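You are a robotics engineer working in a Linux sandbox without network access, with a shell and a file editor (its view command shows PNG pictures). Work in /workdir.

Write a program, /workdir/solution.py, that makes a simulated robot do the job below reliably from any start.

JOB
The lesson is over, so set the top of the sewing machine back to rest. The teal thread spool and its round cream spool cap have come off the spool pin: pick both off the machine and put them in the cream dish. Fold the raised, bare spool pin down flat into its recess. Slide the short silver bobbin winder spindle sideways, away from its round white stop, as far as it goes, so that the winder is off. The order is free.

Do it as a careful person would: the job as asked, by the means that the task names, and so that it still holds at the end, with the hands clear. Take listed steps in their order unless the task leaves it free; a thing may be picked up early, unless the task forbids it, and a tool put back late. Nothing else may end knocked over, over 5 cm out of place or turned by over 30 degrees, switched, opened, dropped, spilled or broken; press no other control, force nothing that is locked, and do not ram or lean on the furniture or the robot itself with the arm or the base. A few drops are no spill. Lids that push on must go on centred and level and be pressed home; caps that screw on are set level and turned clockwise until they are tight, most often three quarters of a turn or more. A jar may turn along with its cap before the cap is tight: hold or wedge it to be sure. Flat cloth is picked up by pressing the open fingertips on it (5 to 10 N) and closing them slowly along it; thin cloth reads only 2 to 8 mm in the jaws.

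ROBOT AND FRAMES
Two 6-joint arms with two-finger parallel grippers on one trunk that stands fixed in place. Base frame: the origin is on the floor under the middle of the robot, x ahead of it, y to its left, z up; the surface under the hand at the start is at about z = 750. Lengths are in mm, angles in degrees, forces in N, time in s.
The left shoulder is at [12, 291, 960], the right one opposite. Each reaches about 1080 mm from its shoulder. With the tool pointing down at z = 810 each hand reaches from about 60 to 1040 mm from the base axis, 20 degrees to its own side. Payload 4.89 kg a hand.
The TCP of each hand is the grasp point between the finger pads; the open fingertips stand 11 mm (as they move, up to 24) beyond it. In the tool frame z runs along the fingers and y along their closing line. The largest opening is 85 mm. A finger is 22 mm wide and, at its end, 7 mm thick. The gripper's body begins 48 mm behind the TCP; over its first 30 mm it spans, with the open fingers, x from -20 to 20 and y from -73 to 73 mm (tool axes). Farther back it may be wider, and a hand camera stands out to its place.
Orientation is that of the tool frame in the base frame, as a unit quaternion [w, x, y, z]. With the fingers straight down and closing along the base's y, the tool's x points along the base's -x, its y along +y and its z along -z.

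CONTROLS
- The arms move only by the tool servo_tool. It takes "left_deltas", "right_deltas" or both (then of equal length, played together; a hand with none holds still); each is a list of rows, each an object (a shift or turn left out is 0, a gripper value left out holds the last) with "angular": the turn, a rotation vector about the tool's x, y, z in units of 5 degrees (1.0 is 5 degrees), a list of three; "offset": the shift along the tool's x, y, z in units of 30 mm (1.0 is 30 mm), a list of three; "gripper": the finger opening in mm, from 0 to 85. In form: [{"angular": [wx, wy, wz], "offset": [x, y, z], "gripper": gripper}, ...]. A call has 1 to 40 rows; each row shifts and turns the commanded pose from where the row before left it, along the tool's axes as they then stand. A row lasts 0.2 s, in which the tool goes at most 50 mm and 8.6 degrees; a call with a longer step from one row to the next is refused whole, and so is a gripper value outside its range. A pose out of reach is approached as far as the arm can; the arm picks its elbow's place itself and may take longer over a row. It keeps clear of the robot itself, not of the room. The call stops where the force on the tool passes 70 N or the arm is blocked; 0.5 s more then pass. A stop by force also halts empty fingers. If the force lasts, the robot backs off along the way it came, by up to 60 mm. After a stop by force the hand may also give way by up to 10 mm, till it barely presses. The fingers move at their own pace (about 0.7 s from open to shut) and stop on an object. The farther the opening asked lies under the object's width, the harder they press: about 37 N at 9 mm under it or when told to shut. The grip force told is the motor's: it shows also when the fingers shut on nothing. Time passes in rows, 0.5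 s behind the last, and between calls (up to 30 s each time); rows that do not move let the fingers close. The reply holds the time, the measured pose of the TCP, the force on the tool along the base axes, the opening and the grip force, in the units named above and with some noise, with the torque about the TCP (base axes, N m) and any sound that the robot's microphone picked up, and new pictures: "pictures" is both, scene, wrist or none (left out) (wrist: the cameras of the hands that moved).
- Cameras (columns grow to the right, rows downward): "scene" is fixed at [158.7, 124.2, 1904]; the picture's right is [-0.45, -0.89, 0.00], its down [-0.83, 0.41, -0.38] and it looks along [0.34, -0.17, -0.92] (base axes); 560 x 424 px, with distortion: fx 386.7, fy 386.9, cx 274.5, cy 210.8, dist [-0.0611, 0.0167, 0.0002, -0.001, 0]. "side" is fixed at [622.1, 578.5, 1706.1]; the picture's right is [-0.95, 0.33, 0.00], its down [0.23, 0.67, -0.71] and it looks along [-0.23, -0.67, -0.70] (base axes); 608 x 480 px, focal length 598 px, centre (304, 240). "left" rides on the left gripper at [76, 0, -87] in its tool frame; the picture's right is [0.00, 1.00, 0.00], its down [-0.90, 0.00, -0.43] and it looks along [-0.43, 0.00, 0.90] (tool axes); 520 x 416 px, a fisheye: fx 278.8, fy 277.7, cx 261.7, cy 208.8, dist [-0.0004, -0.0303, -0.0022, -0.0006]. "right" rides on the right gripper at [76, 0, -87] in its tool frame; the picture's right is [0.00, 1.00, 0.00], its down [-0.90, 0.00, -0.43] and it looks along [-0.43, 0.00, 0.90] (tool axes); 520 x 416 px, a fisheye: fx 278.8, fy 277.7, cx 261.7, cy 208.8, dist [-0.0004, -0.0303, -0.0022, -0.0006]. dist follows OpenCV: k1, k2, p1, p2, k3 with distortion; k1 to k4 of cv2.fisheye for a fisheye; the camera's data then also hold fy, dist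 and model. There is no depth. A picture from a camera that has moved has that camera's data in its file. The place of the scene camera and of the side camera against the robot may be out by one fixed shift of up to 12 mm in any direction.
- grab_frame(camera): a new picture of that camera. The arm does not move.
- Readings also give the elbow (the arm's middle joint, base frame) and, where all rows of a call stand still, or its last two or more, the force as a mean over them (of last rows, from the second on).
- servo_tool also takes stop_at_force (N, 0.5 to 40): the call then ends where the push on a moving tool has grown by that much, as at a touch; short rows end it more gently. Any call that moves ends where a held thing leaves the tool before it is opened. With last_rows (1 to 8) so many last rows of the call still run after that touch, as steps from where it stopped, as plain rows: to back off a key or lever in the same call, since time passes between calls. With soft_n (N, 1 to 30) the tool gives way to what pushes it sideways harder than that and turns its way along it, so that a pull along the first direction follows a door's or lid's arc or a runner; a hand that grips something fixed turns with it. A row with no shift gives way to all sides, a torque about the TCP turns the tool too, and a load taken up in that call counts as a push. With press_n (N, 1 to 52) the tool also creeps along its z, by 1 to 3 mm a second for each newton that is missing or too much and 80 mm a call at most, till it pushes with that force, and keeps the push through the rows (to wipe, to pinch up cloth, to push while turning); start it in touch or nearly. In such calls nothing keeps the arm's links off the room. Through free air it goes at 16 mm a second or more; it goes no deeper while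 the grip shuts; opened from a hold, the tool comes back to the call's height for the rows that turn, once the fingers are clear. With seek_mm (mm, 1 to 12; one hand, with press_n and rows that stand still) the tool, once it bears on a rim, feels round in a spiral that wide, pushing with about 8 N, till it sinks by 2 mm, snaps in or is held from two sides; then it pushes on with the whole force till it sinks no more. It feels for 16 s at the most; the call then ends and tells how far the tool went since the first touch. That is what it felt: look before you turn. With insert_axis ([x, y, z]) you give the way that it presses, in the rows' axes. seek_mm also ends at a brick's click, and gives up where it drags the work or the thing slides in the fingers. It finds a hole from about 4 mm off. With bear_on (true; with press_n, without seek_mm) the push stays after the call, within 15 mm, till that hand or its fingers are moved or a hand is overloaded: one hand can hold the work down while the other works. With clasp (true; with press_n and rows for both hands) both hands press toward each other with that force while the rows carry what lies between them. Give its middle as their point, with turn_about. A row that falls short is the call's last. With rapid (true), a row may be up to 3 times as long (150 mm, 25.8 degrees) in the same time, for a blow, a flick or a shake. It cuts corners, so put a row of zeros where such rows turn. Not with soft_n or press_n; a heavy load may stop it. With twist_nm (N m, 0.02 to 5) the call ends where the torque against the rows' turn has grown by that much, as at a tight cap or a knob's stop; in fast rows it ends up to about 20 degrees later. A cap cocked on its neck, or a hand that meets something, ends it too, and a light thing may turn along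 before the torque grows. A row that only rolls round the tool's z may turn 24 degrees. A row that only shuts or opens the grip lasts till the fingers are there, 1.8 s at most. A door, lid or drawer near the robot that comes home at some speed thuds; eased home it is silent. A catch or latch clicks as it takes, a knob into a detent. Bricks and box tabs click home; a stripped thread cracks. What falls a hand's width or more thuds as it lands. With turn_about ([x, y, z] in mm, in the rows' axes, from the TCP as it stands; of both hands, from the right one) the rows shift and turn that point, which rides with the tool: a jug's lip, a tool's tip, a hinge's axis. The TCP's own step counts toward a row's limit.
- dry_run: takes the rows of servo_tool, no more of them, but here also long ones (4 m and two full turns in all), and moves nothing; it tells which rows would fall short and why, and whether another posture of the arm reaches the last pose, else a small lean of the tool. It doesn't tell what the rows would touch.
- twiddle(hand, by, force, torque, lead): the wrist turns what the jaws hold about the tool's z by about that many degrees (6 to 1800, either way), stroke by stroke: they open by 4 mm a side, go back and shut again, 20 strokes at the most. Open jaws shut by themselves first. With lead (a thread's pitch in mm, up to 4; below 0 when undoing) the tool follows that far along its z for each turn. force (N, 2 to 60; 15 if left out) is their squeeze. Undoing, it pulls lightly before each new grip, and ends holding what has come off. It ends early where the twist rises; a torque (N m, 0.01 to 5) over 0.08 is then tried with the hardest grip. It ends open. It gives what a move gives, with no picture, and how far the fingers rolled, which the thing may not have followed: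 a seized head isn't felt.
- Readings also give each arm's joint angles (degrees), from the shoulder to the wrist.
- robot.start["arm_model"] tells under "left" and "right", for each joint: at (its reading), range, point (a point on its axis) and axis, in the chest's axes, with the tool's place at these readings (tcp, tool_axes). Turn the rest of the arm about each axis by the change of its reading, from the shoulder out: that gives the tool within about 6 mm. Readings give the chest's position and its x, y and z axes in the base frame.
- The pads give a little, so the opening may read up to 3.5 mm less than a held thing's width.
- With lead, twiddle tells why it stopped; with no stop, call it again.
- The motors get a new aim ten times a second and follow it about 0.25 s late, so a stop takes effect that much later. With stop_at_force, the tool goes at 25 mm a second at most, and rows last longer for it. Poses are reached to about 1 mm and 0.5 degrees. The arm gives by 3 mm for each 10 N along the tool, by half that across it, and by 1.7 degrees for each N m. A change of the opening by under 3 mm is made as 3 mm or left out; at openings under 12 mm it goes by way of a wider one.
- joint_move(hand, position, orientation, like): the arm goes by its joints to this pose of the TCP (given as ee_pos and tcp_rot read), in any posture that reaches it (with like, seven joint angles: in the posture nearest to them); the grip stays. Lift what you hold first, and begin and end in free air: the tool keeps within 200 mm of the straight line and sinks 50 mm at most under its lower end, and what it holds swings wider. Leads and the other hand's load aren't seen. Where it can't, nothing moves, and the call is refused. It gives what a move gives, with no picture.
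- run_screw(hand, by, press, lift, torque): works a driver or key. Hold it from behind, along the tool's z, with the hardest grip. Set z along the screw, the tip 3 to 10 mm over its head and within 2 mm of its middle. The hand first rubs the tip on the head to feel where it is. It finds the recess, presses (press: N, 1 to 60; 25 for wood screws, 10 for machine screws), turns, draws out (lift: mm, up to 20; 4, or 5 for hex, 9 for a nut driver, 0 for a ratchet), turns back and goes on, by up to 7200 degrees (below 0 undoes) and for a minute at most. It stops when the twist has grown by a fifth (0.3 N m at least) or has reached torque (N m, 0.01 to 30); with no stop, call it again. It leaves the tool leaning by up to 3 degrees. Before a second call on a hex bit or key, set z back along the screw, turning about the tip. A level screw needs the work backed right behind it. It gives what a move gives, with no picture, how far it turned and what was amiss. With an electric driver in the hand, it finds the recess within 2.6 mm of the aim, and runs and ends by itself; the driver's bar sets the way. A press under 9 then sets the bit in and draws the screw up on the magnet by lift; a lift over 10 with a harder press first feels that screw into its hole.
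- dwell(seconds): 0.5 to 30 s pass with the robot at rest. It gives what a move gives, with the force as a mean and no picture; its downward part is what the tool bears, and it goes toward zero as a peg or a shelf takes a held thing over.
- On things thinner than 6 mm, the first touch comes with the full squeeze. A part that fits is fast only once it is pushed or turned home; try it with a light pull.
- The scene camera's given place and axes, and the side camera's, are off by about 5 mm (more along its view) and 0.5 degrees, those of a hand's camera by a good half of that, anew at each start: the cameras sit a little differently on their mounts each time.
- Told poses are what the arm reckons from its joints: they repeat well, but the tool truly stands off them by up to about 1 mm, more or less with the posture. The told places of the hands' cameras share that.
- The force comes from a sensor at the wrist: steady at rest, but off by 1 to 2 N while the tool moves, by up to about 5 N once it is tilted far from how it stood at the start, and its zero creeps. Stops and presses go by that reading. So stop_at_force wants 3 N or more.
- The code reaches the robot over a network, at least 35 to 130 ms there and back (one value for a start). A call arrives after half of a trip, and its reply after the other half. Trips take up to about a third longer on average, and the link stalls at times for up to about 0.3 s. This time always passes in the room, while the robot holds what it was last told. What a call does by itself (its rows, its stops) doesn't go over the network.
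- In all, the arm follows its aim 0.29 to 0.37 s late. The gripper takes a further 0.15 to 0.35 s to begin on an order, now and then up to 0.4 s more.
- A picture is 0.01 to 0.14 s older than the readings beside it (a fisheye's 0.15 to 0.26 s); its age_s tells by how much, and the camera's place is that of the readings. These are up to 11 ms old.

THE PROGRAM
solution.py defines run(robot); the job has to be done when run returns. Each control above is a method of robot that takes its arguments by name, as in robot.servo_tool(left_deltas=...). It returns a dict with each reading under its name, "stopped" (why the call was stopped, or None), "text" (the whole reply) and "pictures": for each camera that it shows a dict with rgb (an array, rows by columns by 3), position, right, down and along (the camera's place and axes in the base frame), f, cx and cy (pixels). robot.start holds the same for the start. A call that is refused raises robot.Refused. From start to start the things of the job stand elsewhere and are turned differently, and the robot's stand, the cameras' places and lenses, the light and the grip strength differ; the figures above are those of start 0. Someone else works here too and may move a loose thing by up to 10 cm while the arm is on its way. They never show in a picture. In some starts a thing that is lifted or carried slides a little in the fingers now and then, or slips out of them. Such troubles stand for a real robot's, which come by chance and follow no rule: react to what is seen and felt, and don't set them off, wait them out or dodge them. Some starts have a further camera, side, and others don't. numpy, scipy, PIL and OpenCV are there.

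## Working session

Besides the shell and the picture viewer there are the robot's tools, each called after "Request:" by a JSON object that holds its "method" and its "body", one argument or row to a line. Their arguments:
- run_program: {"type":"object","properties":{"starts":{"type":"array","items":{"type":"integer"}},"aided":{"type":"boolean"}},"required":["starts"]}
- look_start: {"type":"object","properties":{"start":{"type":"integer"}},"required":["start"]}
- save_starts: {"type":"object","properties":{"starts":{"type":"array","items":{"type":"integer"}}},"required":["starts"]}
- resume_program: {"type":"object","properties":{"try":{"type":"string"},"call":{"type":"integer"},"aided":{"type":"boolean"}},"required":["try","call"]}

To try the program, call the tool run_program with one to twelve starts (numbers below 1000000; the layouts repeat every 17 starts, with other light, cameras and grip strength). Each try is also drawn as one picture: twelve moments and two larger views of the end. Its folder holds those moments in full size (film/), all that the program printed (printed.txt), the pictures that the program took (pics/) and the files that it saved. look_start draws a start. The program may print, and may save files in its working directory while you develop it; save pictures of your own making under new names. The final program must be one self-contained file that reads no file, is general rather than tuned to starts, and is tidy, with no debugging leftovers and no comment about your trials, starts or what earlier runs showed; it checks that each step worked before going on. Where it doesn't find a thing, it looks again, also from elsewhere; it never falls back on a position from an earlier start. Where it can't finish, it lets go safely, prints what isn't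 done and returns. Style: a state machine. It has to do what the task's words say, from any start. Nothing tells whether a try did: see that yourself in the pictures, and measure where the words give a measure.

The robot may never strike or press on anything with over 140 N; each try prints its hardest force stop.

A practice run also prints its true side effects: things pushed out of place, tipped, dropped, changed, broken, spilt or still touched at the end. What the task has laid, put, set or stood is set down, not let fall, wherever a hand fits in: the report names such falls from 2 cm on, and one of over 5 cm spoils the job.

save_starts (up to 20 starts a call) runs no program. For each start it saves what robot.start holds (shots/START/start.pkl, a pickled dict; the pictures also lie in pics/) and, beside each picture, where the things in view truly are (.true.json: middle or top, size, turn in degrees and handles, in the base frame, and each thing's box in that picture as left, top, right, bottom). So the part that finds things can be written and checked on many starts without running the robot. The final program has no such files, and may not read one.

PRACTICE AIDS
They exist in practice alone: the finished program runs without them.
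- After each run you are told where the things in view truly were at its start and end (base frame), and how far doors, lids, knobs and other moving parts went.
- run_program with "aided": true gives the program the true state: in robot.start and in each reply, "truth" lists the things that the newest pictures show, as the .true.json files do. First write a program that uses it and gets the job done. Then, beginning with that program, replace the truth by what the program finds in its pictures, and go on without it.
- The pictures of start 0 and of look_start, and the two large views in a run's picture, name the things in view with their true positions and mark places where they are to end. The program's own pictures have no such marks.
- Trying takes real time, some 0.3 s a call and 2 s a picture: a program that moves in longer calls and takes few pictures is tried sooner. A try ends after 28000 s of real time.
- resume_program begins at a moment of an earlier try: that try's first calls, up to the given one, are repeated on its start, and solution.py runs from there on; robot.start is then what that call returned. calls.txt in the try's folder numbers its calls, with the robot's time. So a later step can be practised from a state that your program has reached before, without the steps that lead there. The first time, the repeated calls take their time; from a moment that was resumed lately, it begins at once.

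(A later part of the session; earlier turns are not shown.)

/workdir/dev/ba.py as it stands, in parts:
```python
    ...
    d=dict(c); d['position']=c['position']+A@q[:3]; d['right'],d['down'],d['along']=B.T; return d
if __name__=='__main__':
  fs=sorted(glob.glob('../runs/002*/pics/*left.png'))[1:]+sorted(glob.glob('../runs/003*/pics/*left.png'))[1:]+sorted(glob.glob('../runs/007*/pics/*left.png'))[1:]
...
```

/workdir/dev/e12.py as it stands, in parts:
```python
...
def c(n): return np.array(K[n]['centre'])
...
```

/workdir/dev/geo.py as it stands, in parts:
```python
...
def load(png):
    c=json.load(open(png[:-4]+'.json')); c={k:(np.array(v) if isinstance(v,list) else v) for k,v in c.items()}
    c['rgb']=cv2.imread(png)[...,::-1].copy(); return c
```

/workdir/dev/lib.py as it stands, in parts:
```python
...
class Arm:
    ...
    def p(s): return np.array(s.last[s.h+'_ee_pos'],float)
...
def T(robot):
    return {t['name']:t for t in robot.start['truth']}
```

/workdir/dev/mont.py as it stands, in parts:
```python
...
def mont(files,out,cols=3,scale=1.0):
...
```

View /workdir/dev/v.png

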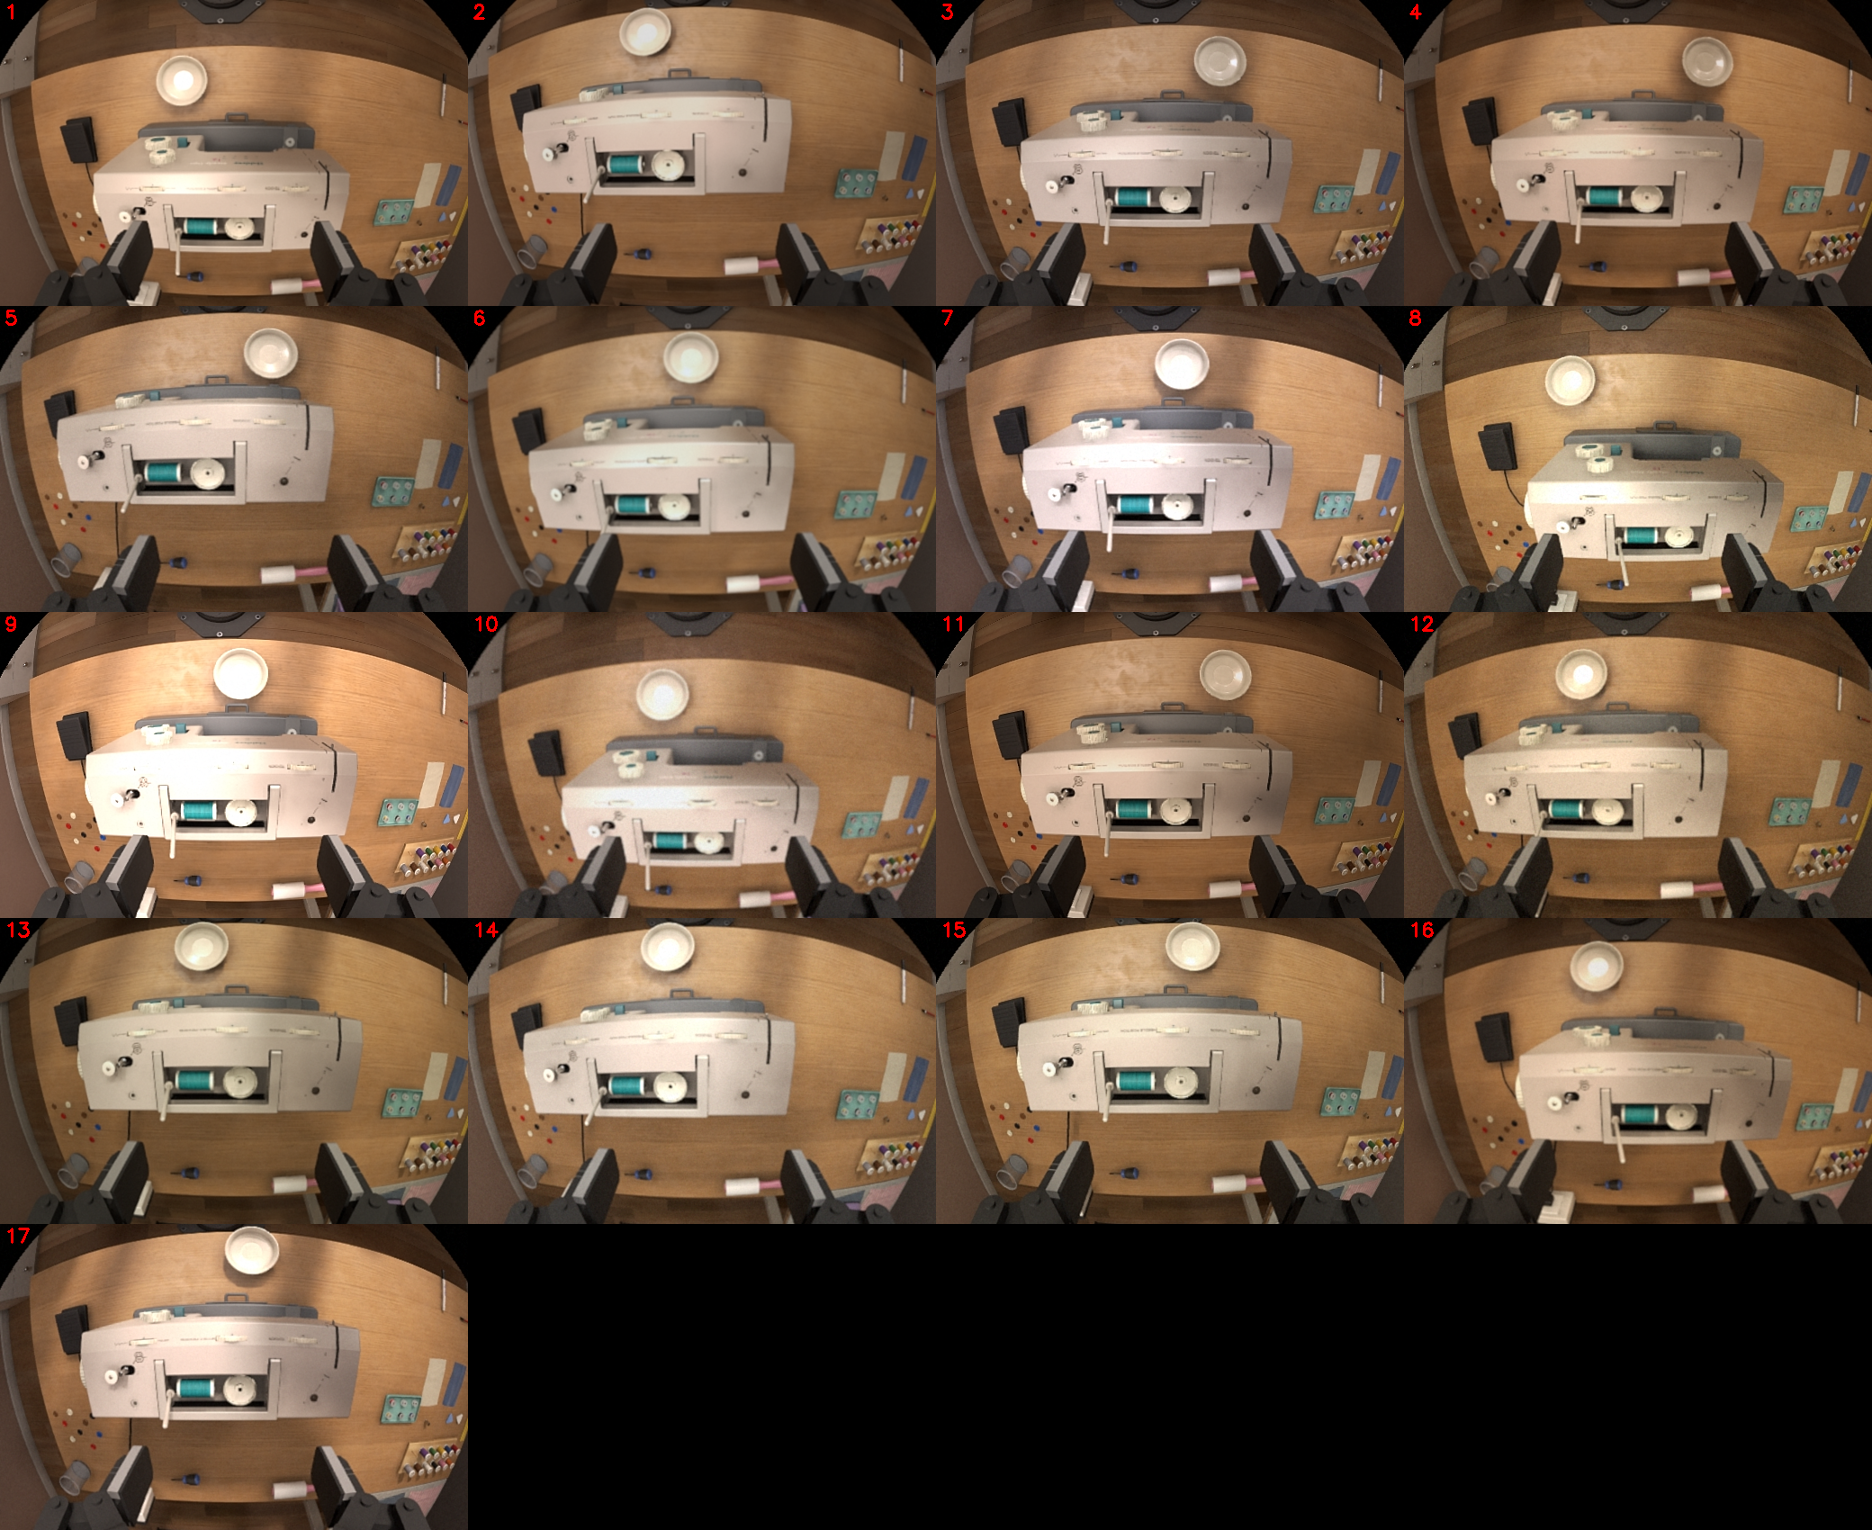

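```bash
cd /workdir; python3 - <<'E'
import glob,re,numpy as np
for d in sorted(glob.glob('runs/01[34]_*'),key=lambda s:int(s.split('start')[1])):
    L=open(d+'/msg.txt').read().split('\n')
    def v(l): return [np.array(x.split(),float) for x in re.findall(r'\[([^\]]*)\]',l)]
    s=[v(l) for l in L if l.startswith('slide')]; g=v([l for l in L if l.startswith('at spindle')][0])
    a=[v(l) for l in L if l.startswith('arc')]
    print(d[-7:],' '.join('%.1f:%.0f'%(p[1]-g[0][1],f[1]-g[1][1]) for p,f in s),'| pin',' '.join('%.0f'%np.linalg.norm(f) for p,f in a), '|', ' '.join('%.0f'%v(l)[1][2] for l in L if l.startswith('drag')))
E
cat runs/008_start0/printed.txt | tail -25 | cut -c1-220
```

```text
_start4 0.3:-4 2.9:-2 4.2:-2 6.7:0 6.9:-2 6.9:-6 6.9:-9 6.9:-11 | pin 4 5 5 5 5 5 | 2 3
_start5 0.0:-2 0.3:-6 3.1:-2 6.2:2 6.8:-0 6.9:-3 6.9:-8 6.8:-13 | pin 6 7 7 7 7 7 | 3 4
_start6 0.8:-3 2.5:-2 4.3:-2 6.4:0 6.9:-3 6.9:-6 6.9:-8 6.9:-12 | pin 4 6 6 5 5 5 | 3 3
_start7 0.1:-3 1.9:-2 3.9:-0 5.6:0 6.9:0 7.0:-5 6.9:-8 7.0:-10 | pin 6 9 8 8 8 10 | 1 4
_start8 0.2:-5 2.6:-2 4.3:-2 5.9:0 6.9:-2 6.9:-6 6.9:-9 6.9:-14 | pin 4 5 4 5 4 5 | 4 2
_start9 0.2:-3 0.3:-5 3.6:-2 7.0:3 7.2:0 7.2:-3 7.2:-8 7.3:-11 | pin 7 11 10 10 11 11 | 2 3
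start10 0.1:-3 2.4:-1 3.8:-1 6.1:1 6.7:-3 6.8:-4 6.8:-10 6.8:-13 | pin 9 10 10 10 10 10 | 4 4
start11 -0.2:-4 2.4:-2 3.7:-1 5.4:-0 6.6:-0 6.6:-4 6.6:-8 6.5:-13 | pin 8 10 9 9 10 11 | 2 3
start12 0.0:-4 0.3:-7 3.2:-4 5.9:0 6.9:-2 6.9:-5 6.9:-11 6.9:-15 | pin 5 5 6 6 6 6 | 5 4
start13 0.4:-3 1.6:-2 3.9:-2 6.2:0 6.7:-1 6.7:-6 6.7:-8 6.7:-12 | pin 8 9 9 10 9 10 | 5 3
start14 1.6:-3 2.8:-2 5.0:-1 6.3:0 7.1:-2 7.1:-6 7.1:-8 7.1:-12 | pin 7 10 11 10 11 11 | 5 3
start15 0.1:-3 0.7:-6 3.6:-2 6.4:2 6.7:-0 6.8:-4 6.8:-10 6.8:-13 | pin 3 5 4 5 4 4 | 3 4
start16 0.0:-3 0.3:-6 2.4:-2 4.7:-2 6.9:1 7.0:-3 7.0:-7 7.0:-10 | pin 9 10 11 11 11 11 | 2 1
start17 -0.2:-6 1.5:-4 3.7:-2 6.8:1 6.8:-2 6.8:-6 6.8:-9 6.8:-14 | pin 7 9 9 9 9 12 | 3 5
in [ 628.1   79.3 1033.1] [0.  0.3 0.4] 36.3 0.0 
spool [ 627.5   72.4 1033.1] [-0.5  1.5 -0.1] 35.9 0.0 stopped in row 10 (left hand): the force on the tool changed
wall [ 627.6   82.4 1033.2] [-0.1 -1.8 -0.3] 35.9 0.1 stopped in row 13 (left hand): the force on the tool changed
room 46.0 77.4
open [ 628.2   77.6 1032.8] [-0.4  1.5  0.3] 46.0 0.1 
    [('spool cap', [628.0, 79.0, 1025.0], 180, 90.0, None), ('thread spool', [626.0, 18.0, 1030.0], 90, 179.0, None)]
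down [ 628.1   77.6 1031.9] [-0.2  0.8 -0.8] 45.6 0.1 stopped in row 3 (left hand): the force on the tool changed 
    [('spool cap', [628.0, 79.0, 1025.0], 180, 90.0, None), ('thread spool', [626.0, 18.0, 1031.0], 90, -179.0, None)]
grip [ 628.2   77.5 1032.1] [-0.3  0.2  0. ] 38.2 0.0 
    [('spool cap', [628.0, 79.0, 1025.0], 180, 90.0, None), ('thread spool', [626.0, 18.0, 1030.0], 90, 179.0, None)]
lift [ 627.8   77.5 1057.6] [-0.2  0.3 -0.2] 38.2 0.0 
    [('spool cap', [628.0, 79.0, 1025.0], 180, 90.0, None), ('thread spool', [626.0, 18.0, 1030.0], 90, 179.0, None)]
    [('spool cap', [628.0, 79.0, 1025.0], 180, 90.0, None), ('thread spool', [626.0, 18.0, 1030.0], 90, 179.0, None)]
set [382.9 108.4 749.8] [0.5 0.  1. ] 38.2 0.1 stopped in row 19 (left hand): the force on the tool changed
    [('spool cap', [628.0, 79.0, 1025.0], 180, 90.0, None), ('thread spool', [626.0, 18.0, 1030.0], 90, 179.0, None)]
    [('spool cap', [628.0, 79.0, 1025.0], 180, 90.0, None), ('thread spool', [626.0, 18.0, 1030.0], 90, 179.0, None)]
    [('spool cap', [628.0, 79.0, 1025.0], 180, 90.0, None), ('thread spool', [626.0, 18.0, 1030.0], 90, 179.0, None)]
on spool [ 626.    13.  1041.2] [0.1 0.  1. ] 17.6 0.4 stopped in row 12 (left hand): the force on the tool changed
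    [('spool cap', [628.0, 79.0, 1025.0], 180, 90.0, None), ('thread spool', [626.0, 18.0, 1031.0], 90, 179.0, None)]
dragged [ 625.8   60.8 1040.3] [ 0.3 -0.5  0. ] 17.6 0.1 
    [('spool cap', [628.0, 79.0, 1025.0], 180, 90.0, None), ('thread spool', [627.0, 24.0, 1031.0], 90, -177.0, None)]
```

```bash
mkdir -p /workdir/src; cd /workdir; cat > dev/data.py <<'E'
import pickle,glob,numpy as np
def runs(pat='/workdir/runs/01[234]_*'):
    out={}
    for d in sorted(glob.glob(pat),key=lambda s:int(s.split('start')[1])):
        out[int(d.split('start')[1])]=pickle.load(open(d+'/log.pkl','rb'))
    return out
E
python3 - <<'E'
import sys; sys.path.insert(0,'/workdir/dev')
from data import *
R=runs('/workdir/runs/014_start17')
l=R[17][1]
print({k:(v if k!='rgb' else v.shape) for k,v in l[1].items()})
for k in ['spool cap','thread spool','button dish','spool pin','bobbin winder','sewing machine']: print(R[17][-1][2].get(k))
print(list(R[17][-1][2]))
E
cat runs/014_start17/pics/005_left.json | head -c 900
```

```text
{'position': array([ 481.4,   46.9, 1221.1]), 'right': array([-1.e-03,  1.e+00, -1.e-04]), 'down': array([0.635 , 0.0008, 0.7725]), 'along': array([ 7.724e-01,  6.000e-04, -6.350e-01]), 'f': 278.8, 'cx': 261.7, 'cy': 208.8, 'fy': 277.7, 'dist': array([-0.0004, -0.0303, -0.0022, -0.0006]), 'model': 'fisheye', 'age_s': 0.203, 'rgb': (416, 520, 3)}
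{'name': 'spool cap', 'centre': [413.0, 108.0, 764.0], 'size': [43.0, 43.0, 13.0], 'yaw': 92.0, 'tilt': 180, 'foot_top_z': [757.0, 770.0]}
{'name': 'thread spool', 'centre': [377.0, 108.0, 770.0], 'size': [26.0, 26.0, 48.0], 'yaw': 0.0, 'tilt': 90, 'foot_top_z': [754.0, 785.0]}
{'name': 'button dish', 'centre': [393.0, 108.0, 767.0], 'size': [116.0, 113.0, 34.0], 'yaw': 24.0, 'tilt': 0, 'foot_top_z': [750.0, 784.0]}
{'name': 'spool pin', 'centre': [628.0, 27.0, 1042.0], 'handles': [[628.0, 73.0, 1042.0]], 'moves': 'turns', 'axis': [1.0, 0.0, 0.0], 'pivot': [628.0, -12.0, 1042.0], 'now': -0.0, 'shut_open': [0.0, 80.0]}
{'name': 'bobbin winder', 'centre': [594.0, -62.0, 1045.0], 'handles': [[594.0, -62.0, 1056.0]], 'moves': 'slides', 'axis': [0.0, -1.0, 0.0], 'now': 0.0, 'shut_open': [0.0, 7.0]}
{'name': 'sewing machine', 'centre': [600.0, 50.0, 902.0], 'size': [394.0, 164.0, 305.0], 'yaw': -90.0, 'tilt': 0, 'foot_top_z': [750.0, 1055.0]}
['spool cap', 'button dish', 'thread spool', 'spool pin', 'winder spindle', 'stitch width dial', 'thread tension dial', 'needle position dial', 'stitch length dial', 'carrying handle', 'handwheel', 'stitch selector dial', 'reverse lever', 'sewing machine', 'presser foot', 'bobbin cover', 'bobbin winder', 'thread take-up lever', 'bobbin', 'accessory drawer', 'power switch']
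{"position": [513.1, 70.5, 1336.0], "right": [0.0006, 1.0, -0.001], "down": [0.9028, -0.0001, 0.4302], "along": [0.4302, -0.0012, -0.9028], "f": 278.8, "cx": 261.7, "cy": 208.8, "fy": 277.7, "dist": [-0.0004, -0.0303, -0.0022, -0.0006], "model": "fisheye", "age_s": 0.209}
```

```bash
cd /workdir; cat > dev/vis0.py <<'E'
import cv2
import numpy as np
from scipy.optimize import least_squares
from scipy.spatial.transform import Rotation
UP=np.array([0,0,1.0])
def turn(axis, degrees): return Rotation.from_euler(axis, degrees, degrees=True).as_matrix()
def tip_reach(opening):
    return np.sqrt(57.15 ** 2 - (opening / 2 - 4.9) ** 2) - 32.04
CAMERA_AT=np.array([76.0,0,-87.0]); 
CAMERA_AXES=np.array([[0,1,0],[-0.9028,0,-0.4302],[-0.4302,0,0.9028]]).T
class View:
    def __init__(self, picture, opening, mount=np.zeros(6)):
        self.rgb = picture['rgb'].astype(np.float32)
        self.pale = cv2.GaussianBlur(self.rgb.min(axis=2)*0.5+self.rgb[...,2]*0.5, (0, 0), 0.6)
        self.focal = np.array([picture['f'], picture['fy']])
        self.middle = np.array([picture['cx'], picture['cy']])
        self.lens = np.r_[picture['dist'][::-1], 1.0]
        self.told_position = np.array(picture['position'], float)
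        u, _, vt = np.linalg.svd(np.stack([picture['right'], picture['down'], picture['along']], 1))
        self.told_axes = u @ vt
        self.opening=opening
        self.set_mount(mount)
    def set_mount(self, mount):
        self.position = self.told_position + self.told_axes @ mount[:3]
        self.axes = self.told_axes @ Rotation.from_rotvec(np.radians(mount[3:])).as_matrix()
    def pixels(self, points):
        local = (points - self.position) @ self.axes
        radius = np.hypot(local[..., 0], local[..., 1]) + 1e-9
        angle = np.arctan2(radius, local[..., 2])
        bent = angle * np.polyval(self.lens, angle ** 2)
        return self.middle + self.focal * local[..., :2] * (bent / radius)[..., None]
    def sees(self, points):
        px=self.pixels(points); h,w=self.pale.shape
        inside=(px[...,0]>2)&(px[...,0]<w-3)&(px[...,1]>2)&(px[...,1]<h-3)&(np.linalg.norm((px-self.middle)/self.focal,axis=-1)<0.98)
        ray=(points-self.position)@self.axes@CAMERA_AXES.T
        for face in (11.0,-11.0):
            hit=CAMERA_AT+ray*((face-CAMERA_AT[0])/np.minimum(ray[...,:1],-1e-6))
            back=tip_reach(self.opening)+4-hit[...,2]; aside=np.abs(hit[...,1])-self.opening/2
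            inside&=~((back>0)&((aside>-4)&(aside<14+0.6*back)|(back>55)))
        return inside
    def sample(self, image, points):
        px=self.pixels(points).astype(np.float32)
        return cv2.remap(image,px[...,0],px[...,1],cv2.INTER_LINEAR,borderMode=cv2.BORDER_REPLICATE)
def seg(a,b,w,kind,step=4.0):
    a,b=np.array(a,float),np.array(b,float); L=np.linalg.norm(b-a); t=(b-a)/L
    s=np.linspace(0,L,int(L/step)+2)
    return [[*(a+t*k),w,-t[1],t[0],0,kind] for k in s]
def arc(c,r,w,kind,a0=0,a1=360,n=12):
    return [[c[0]+r*np.cos(a),c[1]+r*np.sin(a),w,np.cos(a),np.sin(a),0,kind] for a in np.radians(np.linspace(a0,a1,n,endpoint=a1-a0<360))]
# kind: +1 brighter along the normal, -1 darker, 0 dark line ; normal = left of a->b
PARTS={
 'rear1':seg((34.5,-24),(34.5,-120),0,-1),
 'rear2':seg((34.5,238),(34.5,146),0,-1),
 'handle':seg((37.2,135),(37.2,-14),2.7,-1),
 'end1':seg((28,-128),(-58,-128),0,-1),
 'end2':seg((-58,245),(28,245),0,-1),
 'well':seg((-25.3,118),(-25.3,6),0,-1),
 'takeup':seg((-60,212.5),(-39,212.5),0,0,2.5),
 'guide':arc((4,188),5,2.5,1),
 'slot':arc((-34.3,-52),7,0,1,10,170,7),
}
def fit(views,pose,mount,model,free_mount=True,reaches=(6,4,2.5,2),zprior=3.0):
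    P,N,K=model[:,:3],model[:,3:6],model[:,6]
    for reach in reaches:
        R=turn('z',pose[3]); W=P@R.T+pose[:3]; Wn=N@R.T
        s=np.arange(-reach-2,reach+2.01,0.25); obs=[]
        for v in views:
            v.set_mount(mount)
            pr=v.sample(v.pale,W[:,None]+s[:,None]*Wn[:,None])
            step=(pr[:,11:-5]-pr[:,5:-11])*K[:,None]
            line=np.minimum(pr[:,16:],pr[:,:-16])*0.5+(pr[:,16:]+pr[:,:-16])*0.25-pr[:,8:-8]
            r=np.where(K[:,None]==0,line,step)
            b=r.argmax(1); i=np.arange(len(b)); bb=np.clip(b,2,r.shape[1]-3)
            y0,y1,y2=r[i,bb-2],r[i,bb],r[i,bb+2]
            off=s[8:-8][bb]+0.25*(y0-y2)/np.minimum(y0-2*y1+y2,-1e-3)
            seen=v.sees(W); ok=seen&(b==bb)&(y1>6)
            obs.append((ok,((W+off[:,None]*Wn-v.position)@v.axes)[ok],seen,y1))
        def res(x,full=False):
            m=x[4:] if free_mount else mount; R=turn('z',x[3]); out=[]
            for v,(ok,d,_,_) in zip(views,obs):
                v.set_mount(m); o=(v.position-x[:3])@R; D=d@v.axes.T@R
                hit=o+D*((P[ok,2]-o[2])/D[:,2])[:,None]
                out.append(((hit-P[ok])*N[ok]).sum(1))
            if full: return out
            e=np.concatenate(out)/0.4; e=np.sign(e)*np.sqrt(np.log1p(e*e))*0.4
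            return np.r_[e,(x[2]-1044.5)/zprior,m[:3]/3,m[3:]/0.35]
        x=least_squares(res,np.r_[pose,mount] if free_mount else pose).x
        pose=x[:4]
        if free_mount: mount=x[4:]
    E=np.full((len(views),len(P)),np.nan)
    for k,e in enumerate(res(x,True)): E[k,obs[k][0]]=e
    return pose,mount,E,np.array([o[2] for o in obs]),np.array([o[3] for o in obs])
def ortho(v,pose,u0,u1,v0,v1,w,res):
    U,V=np.meshgrid(np.arange(u0,u1,1/res),np.arange(v0,v1,1/res),indexing='ij')
    return v.sample(v.rgb,np.stack([U,V,U*0+w],-1)@turn('z',pose[3]).T+pose[:3])
E
cat > dev/t1.py <<'E'
import sys; sys.path.insert(0,'/workdir/dev')
from data import *; from vis0 import *
np.set_printoptions(precision=2,suppress=True,linewidth=200)
model=np.array(sum(PARTS.values(),[])); names=np.array(sum([[k]*len(v) for k,v in PARTS.items()],[]))
R=runs(); out={}; EE=[]
for s,L in R.items():
    piv=np.array(L[1][2]['spool pin']['pivot'])+[0,0,2.5]
    vs=[View(l[1],l[4]) for l in L[:4]]
    pose,m,E,seen,st=fit(vs[2:3],np.r_[piv,0],np.zeros(6),model,False,(9,6),0.1)
    pose,m,E,seen,st=fit(vs,pose,np.zeros(6),model,True,(9,6,4,2.5,2),0.3)
    out[s]=(pose,m); EE.append(E)
    print(s,pose-np.r_[piv,0],m,(np.abs(E)<0.7).sum(1)/seen.sum(1))
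pickle.dump(out,open('/workdir/dev/cal.pkl','wb'))
EE=np.array(EE)
for k in PARTS: print(k,np.nanmedian(EE[:,:,names==k],axis=(0,2)),np.nanstd(EE[:,:,names==k],axis=(0,2)),np.isfinite(EE[:,:,names==k]).mean(axis=(0,2)))
E
time python3 dev/t1.py
```

```text
1 [-0.74 -0.69 -0.19  0.27] [ 2.82  1.1  -5.35 -0.39 -0.2  -0.16] [0.57 0.93 0.81 0.82]
2 [ 1.2   0.78 -0.02  0.22] [ 4.59  1.15 -3.05 -0.28  0.24  0.06] [0.84 0.88 0.83 0.81]
3 [0.4  0.6  0.03 0.35] [ 2.88  1.15  0.21 -0.34  0.14 -0.38] [0.83 0.93 0.79 0.84]
4 [-0.42 -0.75 -0.08  0.11] [-1.53  2.67  0.33 -0.15 -0.09 -0.42] [0.72 0.88 0.83 0.88]
5 [-0.05  0.69  0.04  0.2 ] [-4.04 -0.51  3.38  0.05 -0.17 -0.03] [0.84 0.86 0.82 0.92]
6 [ 0.96  0.95 -0.06  0.19] [-0.46  0.26  3.88 -0.25 -0.05  0.04] [0.7  0.9  0.9  0.84]
7 [0.45 0.7  0.05 0.28] [ 1.19  0.37 -2.49 -0.09  0.    0.15] [0.62 0.93 0.79 0.88]
8 [ 0.85  0.58 -0.06  0.32] [-0.49 -0.48 -3.49 -0.08  0.04 -0.2 ] [0.6  0.78 0.84 0.79]
9 [-0.54  0.65 -0.13  0.24] [ 0.17  2.04 -0.07  0.23  0.19 -0.25] [0.6  0.92 0.88 0.79]
10 [-0.03  0.62 -0.06  0.34] [-0.53 -0.38 -3.41 -0.33  0.05 -0.22] [0.58 0.9  0.83 0.82]
11 [-0.18  0.44 -0.37  0.24] [ 3.38  1.57  0.5  -0.14 -0.17 -0.14] [0.71 0.92 0.89 0.83]
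12 [ 0.22  0.49 -0.34  0.13] [ 3.24  0.48  2.25 -0.33 -0.06 -0.29] [0.63 0.86 0.85 0.85]
13 [-0.81 -0.79 -0.09  0.17] [ 1.27  1.11  2.32 -0.19  0.34 -0.39] [0.81 0.92 0.82 0.85]
14 [ 1.18  0.84  0.05 -0.  ] [ 2.24 -1.72 -1.18  0.07  0.08 -0.23] [0.81 0.87 0.77 0.85]
15 [0.3  0.65 0.27 0.27] [-2.63  2.12  2.12 -0.18 -0.01 -0.12] [0.83 0.88 0.84 0.83]
16 [-1.53 -1.06 -0.06  0.45] [-0.08  0.23  0.23 -0.52 -0.01 -0.49] [0.6  0.86 0.74 0.85]
17 [-0.75  0.67  0.02  0.13] [ 1.35  1.27 -4.51 -0.1   0.33 -0.07] [0.75 0.86 0.76 0.89]
rear1 [ 0.17 -0.06  0.17  0.05] [0.36 0.26 0.21 0.2 ] [0.64 1.   1.   1.  ]
rear2 [ 0.2   0.02 -0.09  0.76] [0.38 0.29 0.29 0.24] [0.74 1.   1.   0.45]
handle [-0.29 -0.37 -0.43 -0.36] [0.33 0.28 0.25 0.18] [0.96 0.97 0.96 1.  ]
end1 [ 0.27 -0.03  0.05 -0.03] [0.5  0.36 0.43 0.55] [0.54 0.98 0.74 0.94]
end2 [0.48 0.2  0.07  nan] [0.51 0.32 0.58  nan] [0.75 0.95 0.72 0.  ]
well [0.45 0.34 0.15 0.21] [0.34 0.21 0.2  0.15] [0.99 0.98 1.   1.  ]
takeup [ 0.17 -0.03  0.07   nan] [0.37 0.09 0.27  nan] [1. 1. 1. 0.]
guide [-0.05 -0.3  -0.13  0.21] [1.02 1.04 0.95 0.87] [0.69 0.72 0.84 0.14]
slot [-0.75 -0.62 -0.48 -0.79] [0.34 0.3  0.24 0.48] [0.98 1.   1.   0.91]/workdir/dev/t1.py:15: RuntimeWarning: All-NaN slice encountered
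  for k in PARTS: print(k,np.nanmedian(EE[:,:,names==k],axis=(0,2)),np.nanstd(EE[:,:,names==k],axis=(0,2)),np.isfinite(EE[:,:,names==k]).mean(axis=(0,2)))
numpy/lib/_nanfunctions_impl.py:2015: RuntimeWarning: Degrees of freedom <= 0 for slice.
  var = nanvar(a, axis=axis, dtype=dtype, out=out, ddof=ddof,

real	0m4.063s
user	0m3.818s
sys	0m0.348s
```

```bash
cd /workdir; cat > dev/t2.py <<'E'
import sys; sys.path.insert(0,'/workdir/dev')
from data import *; from vis0 import *
model=np.array(sum(PARTS.values(),[]))
R=runs(); cal=pickle.load(open('/workdir/dev/cal.pkl','rb'))
def avg(label,k,box,w,res):
    A=[]
    for s,L in R.items():
        l=[l for l in L if l[0]==label][k]; pose,m=cal[s]; v=View(l[1],l[4],m)
        pose=fit([v],pose,m,model,False,(3,2),0.1)[0]
        o=ortho(v,pose,*box,w,res); A.append(o/np.median(o)*170)
    im=np.clip(np.mean(A,0),0,255).astype(np.uint8)[...,::-1].copy()
    u0,u1,v0,v1=box
    for u in range(int(np.ceil(u0/10))*10,u1,10):
        for v in range(int(np.ceil(v0/10))*10,v1,10): cv2.circle(im,(int((v-v0)*res),int((u-u0)*res)),1,(0,0,255),-1)
        cv2.putText(im,str(u),(0,int((u-u0)*res)+4),0,0.4,(255,0,0),1)
    for v in range(int(np.ceil(v0/20))*20,v1,20): cv2.putText(im,str(v),(int((v-v0)*res)-10,12),0,0.4,(255,0,0),1)
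    return im
if __name__=='__main__':
    box=(-95,50,-140,260)
    cv2.imwrite('/workdir/dev/v.png',np.vstack([avg('v1',0,box,0,4),avg('well',-1,box,0,4),avg('v3',0,box,0,4)]))
E
python3 dev/t2.py
```

```text
(no output)
```

View /workdir/dev/v.png

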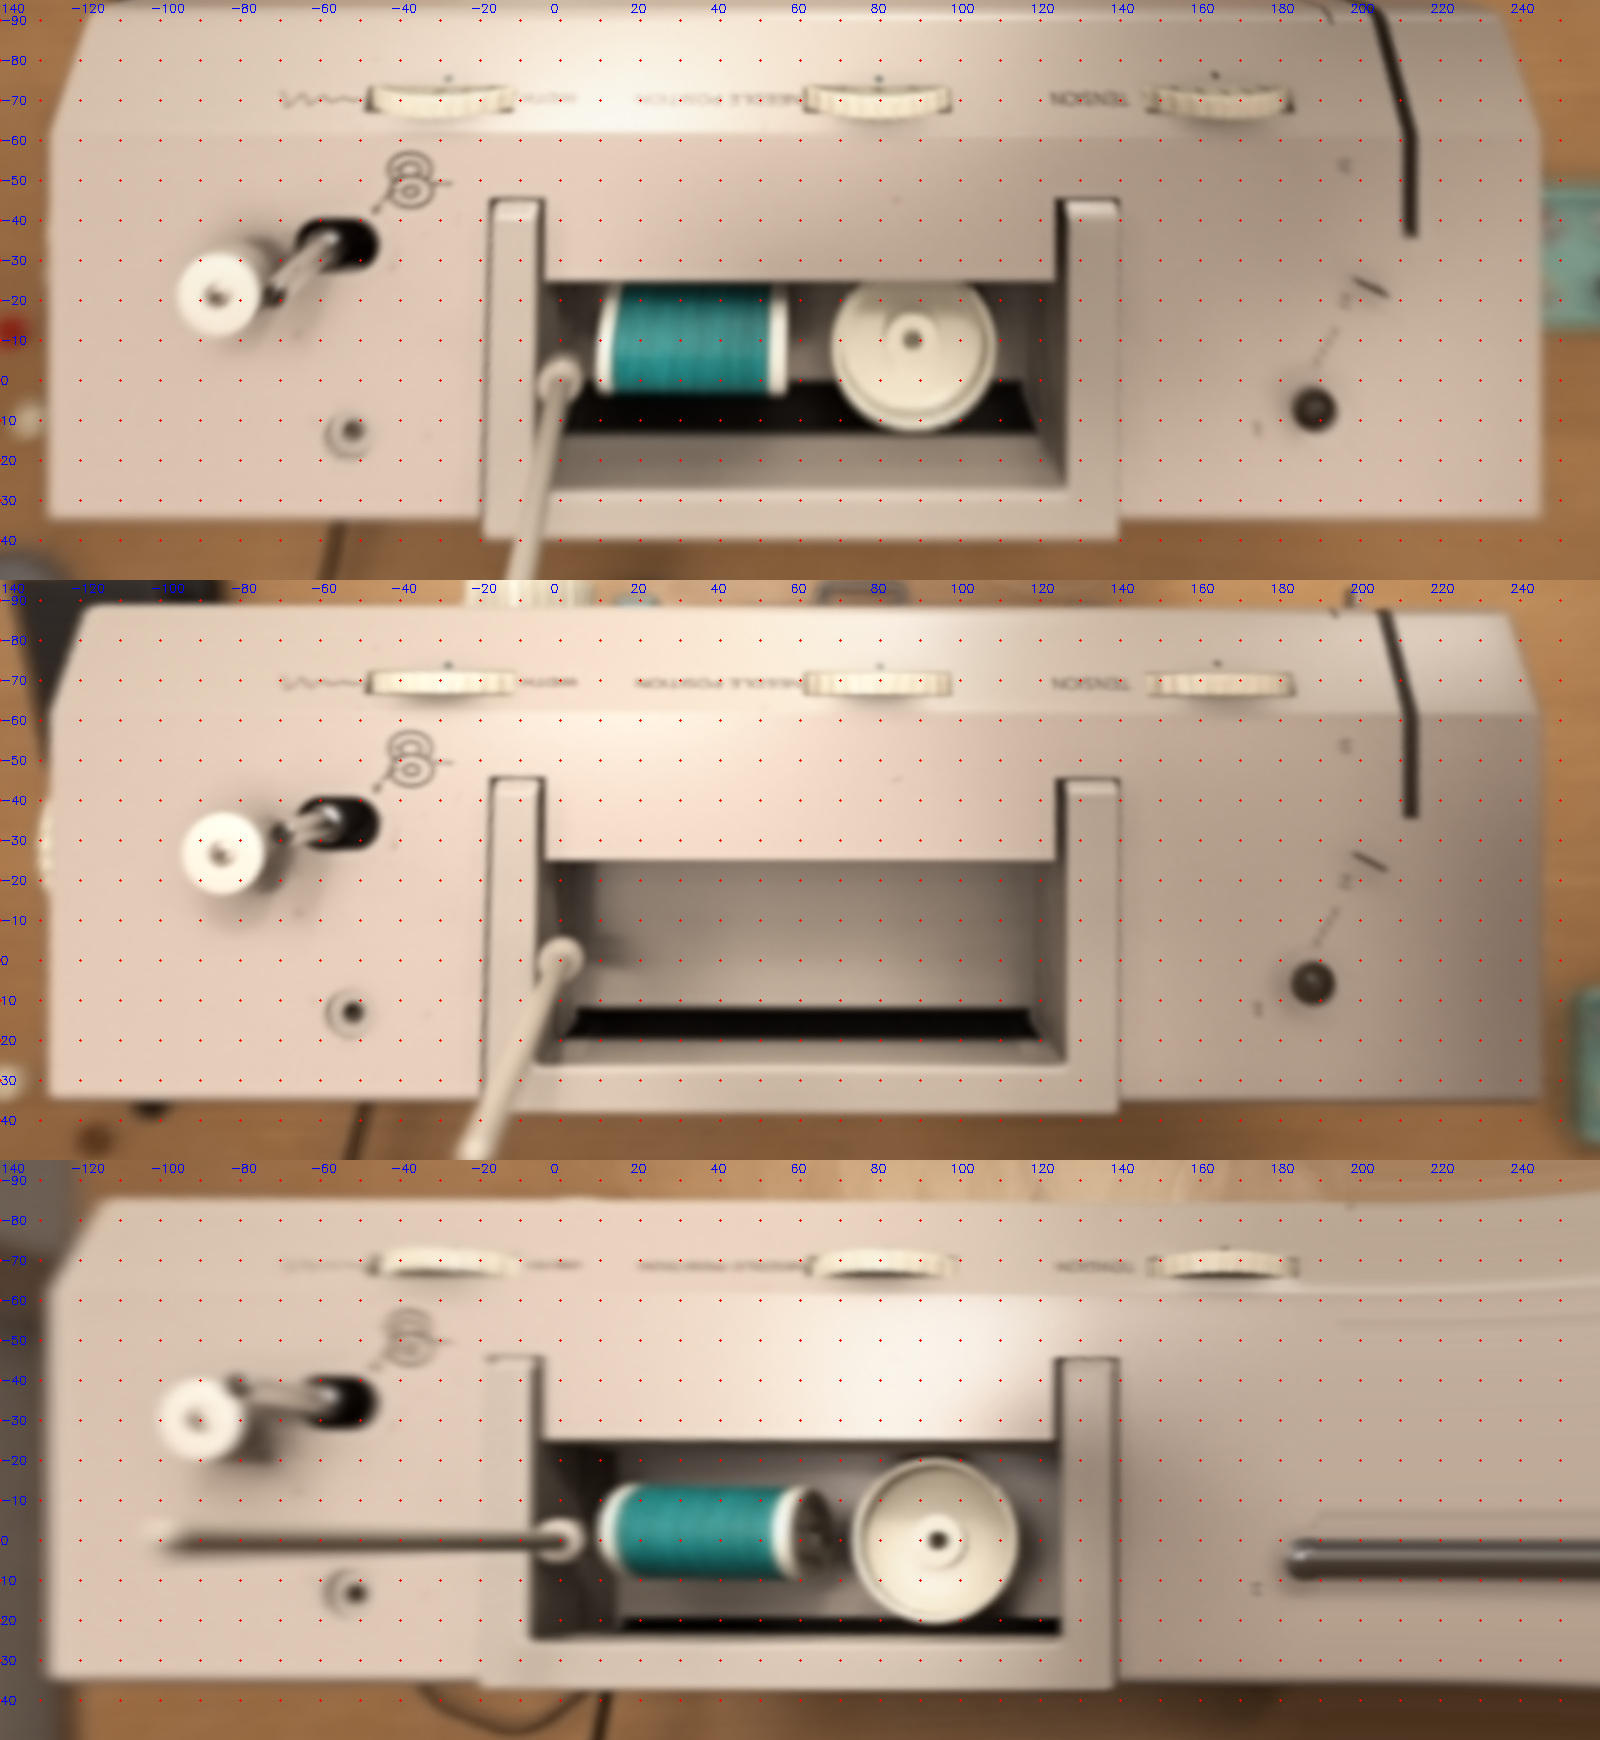

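```bash
cd /workdir; cat > dev/t3.py <<'E'
import sys; sys.path.insert(0,'/workdir/dev')
from data import *; from vis0 import *; from mont import mont
R=runs(); cal=pickle.load(open('/workdir/dev/cal.pkl','rb'))
ims=[]
for s,L in R.items():
    for lab,k,z in (('v0',0,784),('placed',1,770)):
        l=[l for l in L if l[0]==lab][k]; v=View(l[1],l[4],cal[s][1]); c=l[2]['button dish']['centre']
        im=np.clip(ortho(v,np.array([c[0],c[1],z,0]),-75,75,-75,75,0,1.5),0,255).astype(np.uint8)[...,::-1].copy()
        cv2.putText(im,str(s),(3,15),0,0.5,(0,0,255),1)
        if lab=='v0': cv2.circle(im,(112,112),int(57*1.5),(255,0,0),1)
        ims.append(im)
mont(ims,'/workdir/dev/v.png',8,1)
E
python3 dev/t3.py
```

```text
(no output)
```

View /workdir/dev/v.png

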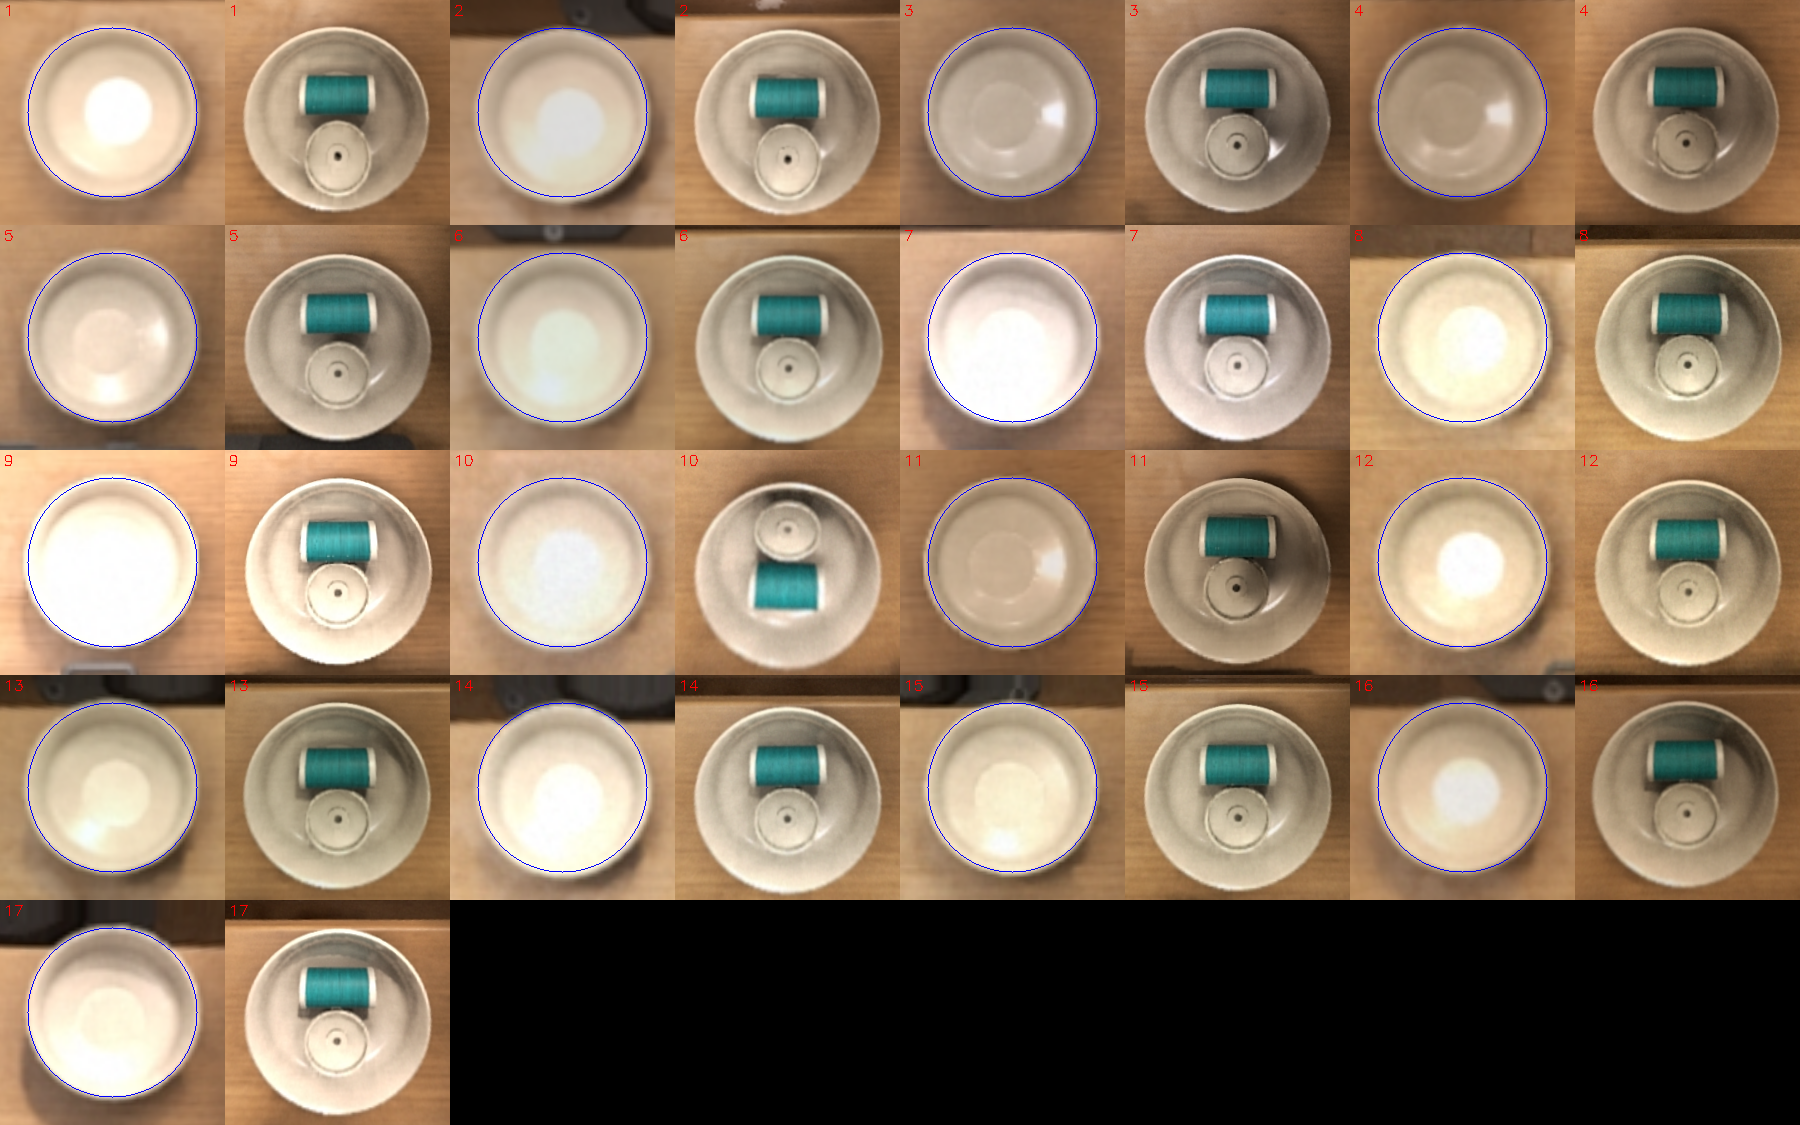

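```bash
cd /workdir; python3 - <<'E'
import sys; sys.path.insert(0,'/workdir/dev')
from data import *
import re
np.set_printoptions(precision=1,suppress=True,linewidth=200)
R=runs()
for s,L in R.items():
    if s<4: continue
    W=[l for l in L if l[0]=='well']; p=np.array(W[0][2]['spool pin']['pivot'])
    M=open(glob.glob(f'/workdir/runs/01[34]_start{s}/msg.txt')[0]).read().split('\n')
    d=[np.array(re.findall(r'\[([^\]]*)\]',l)[0].split(),float)-p for l in M if l.startswith(('on','drag'))]
    f=lambda l,n:np.array(l[2][n]['centre'])-p
    print(s,'on',d[0],'to',d[1],'spool',f(W[0],'thread spool'),W[0][2]['thread spool']['yaw'],'cap',f(W[0],'spool cap')[:2],f(W[1],'spool cap')[:2],'on',d[2],d[3][1],f(W[2],'spool cap')[:2])
E
```

```text
4 on [-1.5 24.   1.5] to [-5.  47.9  0.8] spool [  3.  52. -12.] -1.0 cap [ 0. 98.] [  3. 102.] on [-0.5 93.3 -8. ] 67.6 [ 0. 78.]
5 on [-2.1 23.5  0.7] to [-5.6 47.2  0.7] spool [ -6.  51. -11.] -180.0 cap [ 0. 96.] [ 2. 98.] on [-1.7 89.1 -7.7] 67.8 [-1. 77.]
6 on [-2.2 23.7 -0.2] to [-4.7 47.1  0.4] spool [ -5.  52. -11.] 180.0 cap [ 0. 97.] [  3. 102.] on [-0.2 92.9 -7.8] 67.2 [-1. 79.]
7 on [-1.7 24.1  0.9] to [-4.7 47.7  0.9] spool [ -5.  53. -12.] -179.0 cap [-1. 98.] [  2. 102.] on [-0.9 93.  -7.7] 68.2 [ 0. 78.]
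8 on [-2.  24.   0.4] to [-4.6 47.6  0.3] spool [ -5.  52. -11.] -180.0 cap [ 0. 98.] [  3. 102.] on [-0.7 93.  -7.9] 67.1 [-1. 78.]
9 on [-1.8 23.2  0.7] to [-5.4 46.8  0.4] spool [ -5.  51. -12.] -180.0 cap [ 0. 97.] [  2. 100.] on [-0.3 91.2 -8.1] 68.2 [ 0. 79.]
10 on [-2.2 24.   0.6] to [-5.7 47.   0.4] spool [ -6.  51. -11.] -180.0 cap [ 0. 96.] [  3. 100.] on [-0.5 90.9 -7.8] 68.5 [-1. 78.]
11 on [-1.1 23.6  0.9] to [-4.9 48.   0.3] spool [ -5.  51. -12.] -180.0 cap [ 0. 96.] [  3. 100.] on [-0.5 91.5 -7.9] 68.6 [-1. 77.]
12 on [-2.2 24.3  1.2] to [-5.8 47.5  0.7] spool [ -6.  50. -12.] -180.0 cap [ 0. 96.] [ 2. 99.] on [-0.8 90.3 -7.6] 68.9 [-1. 78.]
13 on [-2.3 23.5  0.9] to [-5.1 46.9  0.6] spool [ -5.  53. -12.] -180.0 cap [ 0. 98.] [  3. 104.] on [-0.9 94.9 -7.3] 67.6 [ 0. 80.]
14 on [-1.7 23.5  0.5] to [-4.9 46.6  0.8] spool [ -5.  52. -11.] 180.0 cap [ 0. 97.] [  2. 100.] on [-0.9 90.9 -7.5] 67.7 [-1. 78.]
15 on [-1.7 23.7  0.9] to [-4.7 47.2  1. ] spool [ -5.  52. -11.] -180.0 cap [ 0. 97.] [  2. 101.] on [-0.4 91.9 -7.9] 67.9 [ 0. 78.]
16 on [-2.2 24.2  2. ] to [-5.1 47.7  1.6] spool [ -5.  51. -12.] -180.0 cap [ 0. 96.] [  3. 100.] on [-1.  91.6 -7. ] 68.0 [-1. 78.]
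17 on [-2.  24.5  1.2] to [-5.4 47.5  0.7] spool [ -5.  51. -12.] -180.0 cap [ 0. 97.] [  3. 101.] on [-0.7 92.2 -7.6] 68.4 [-1. 78.]
```

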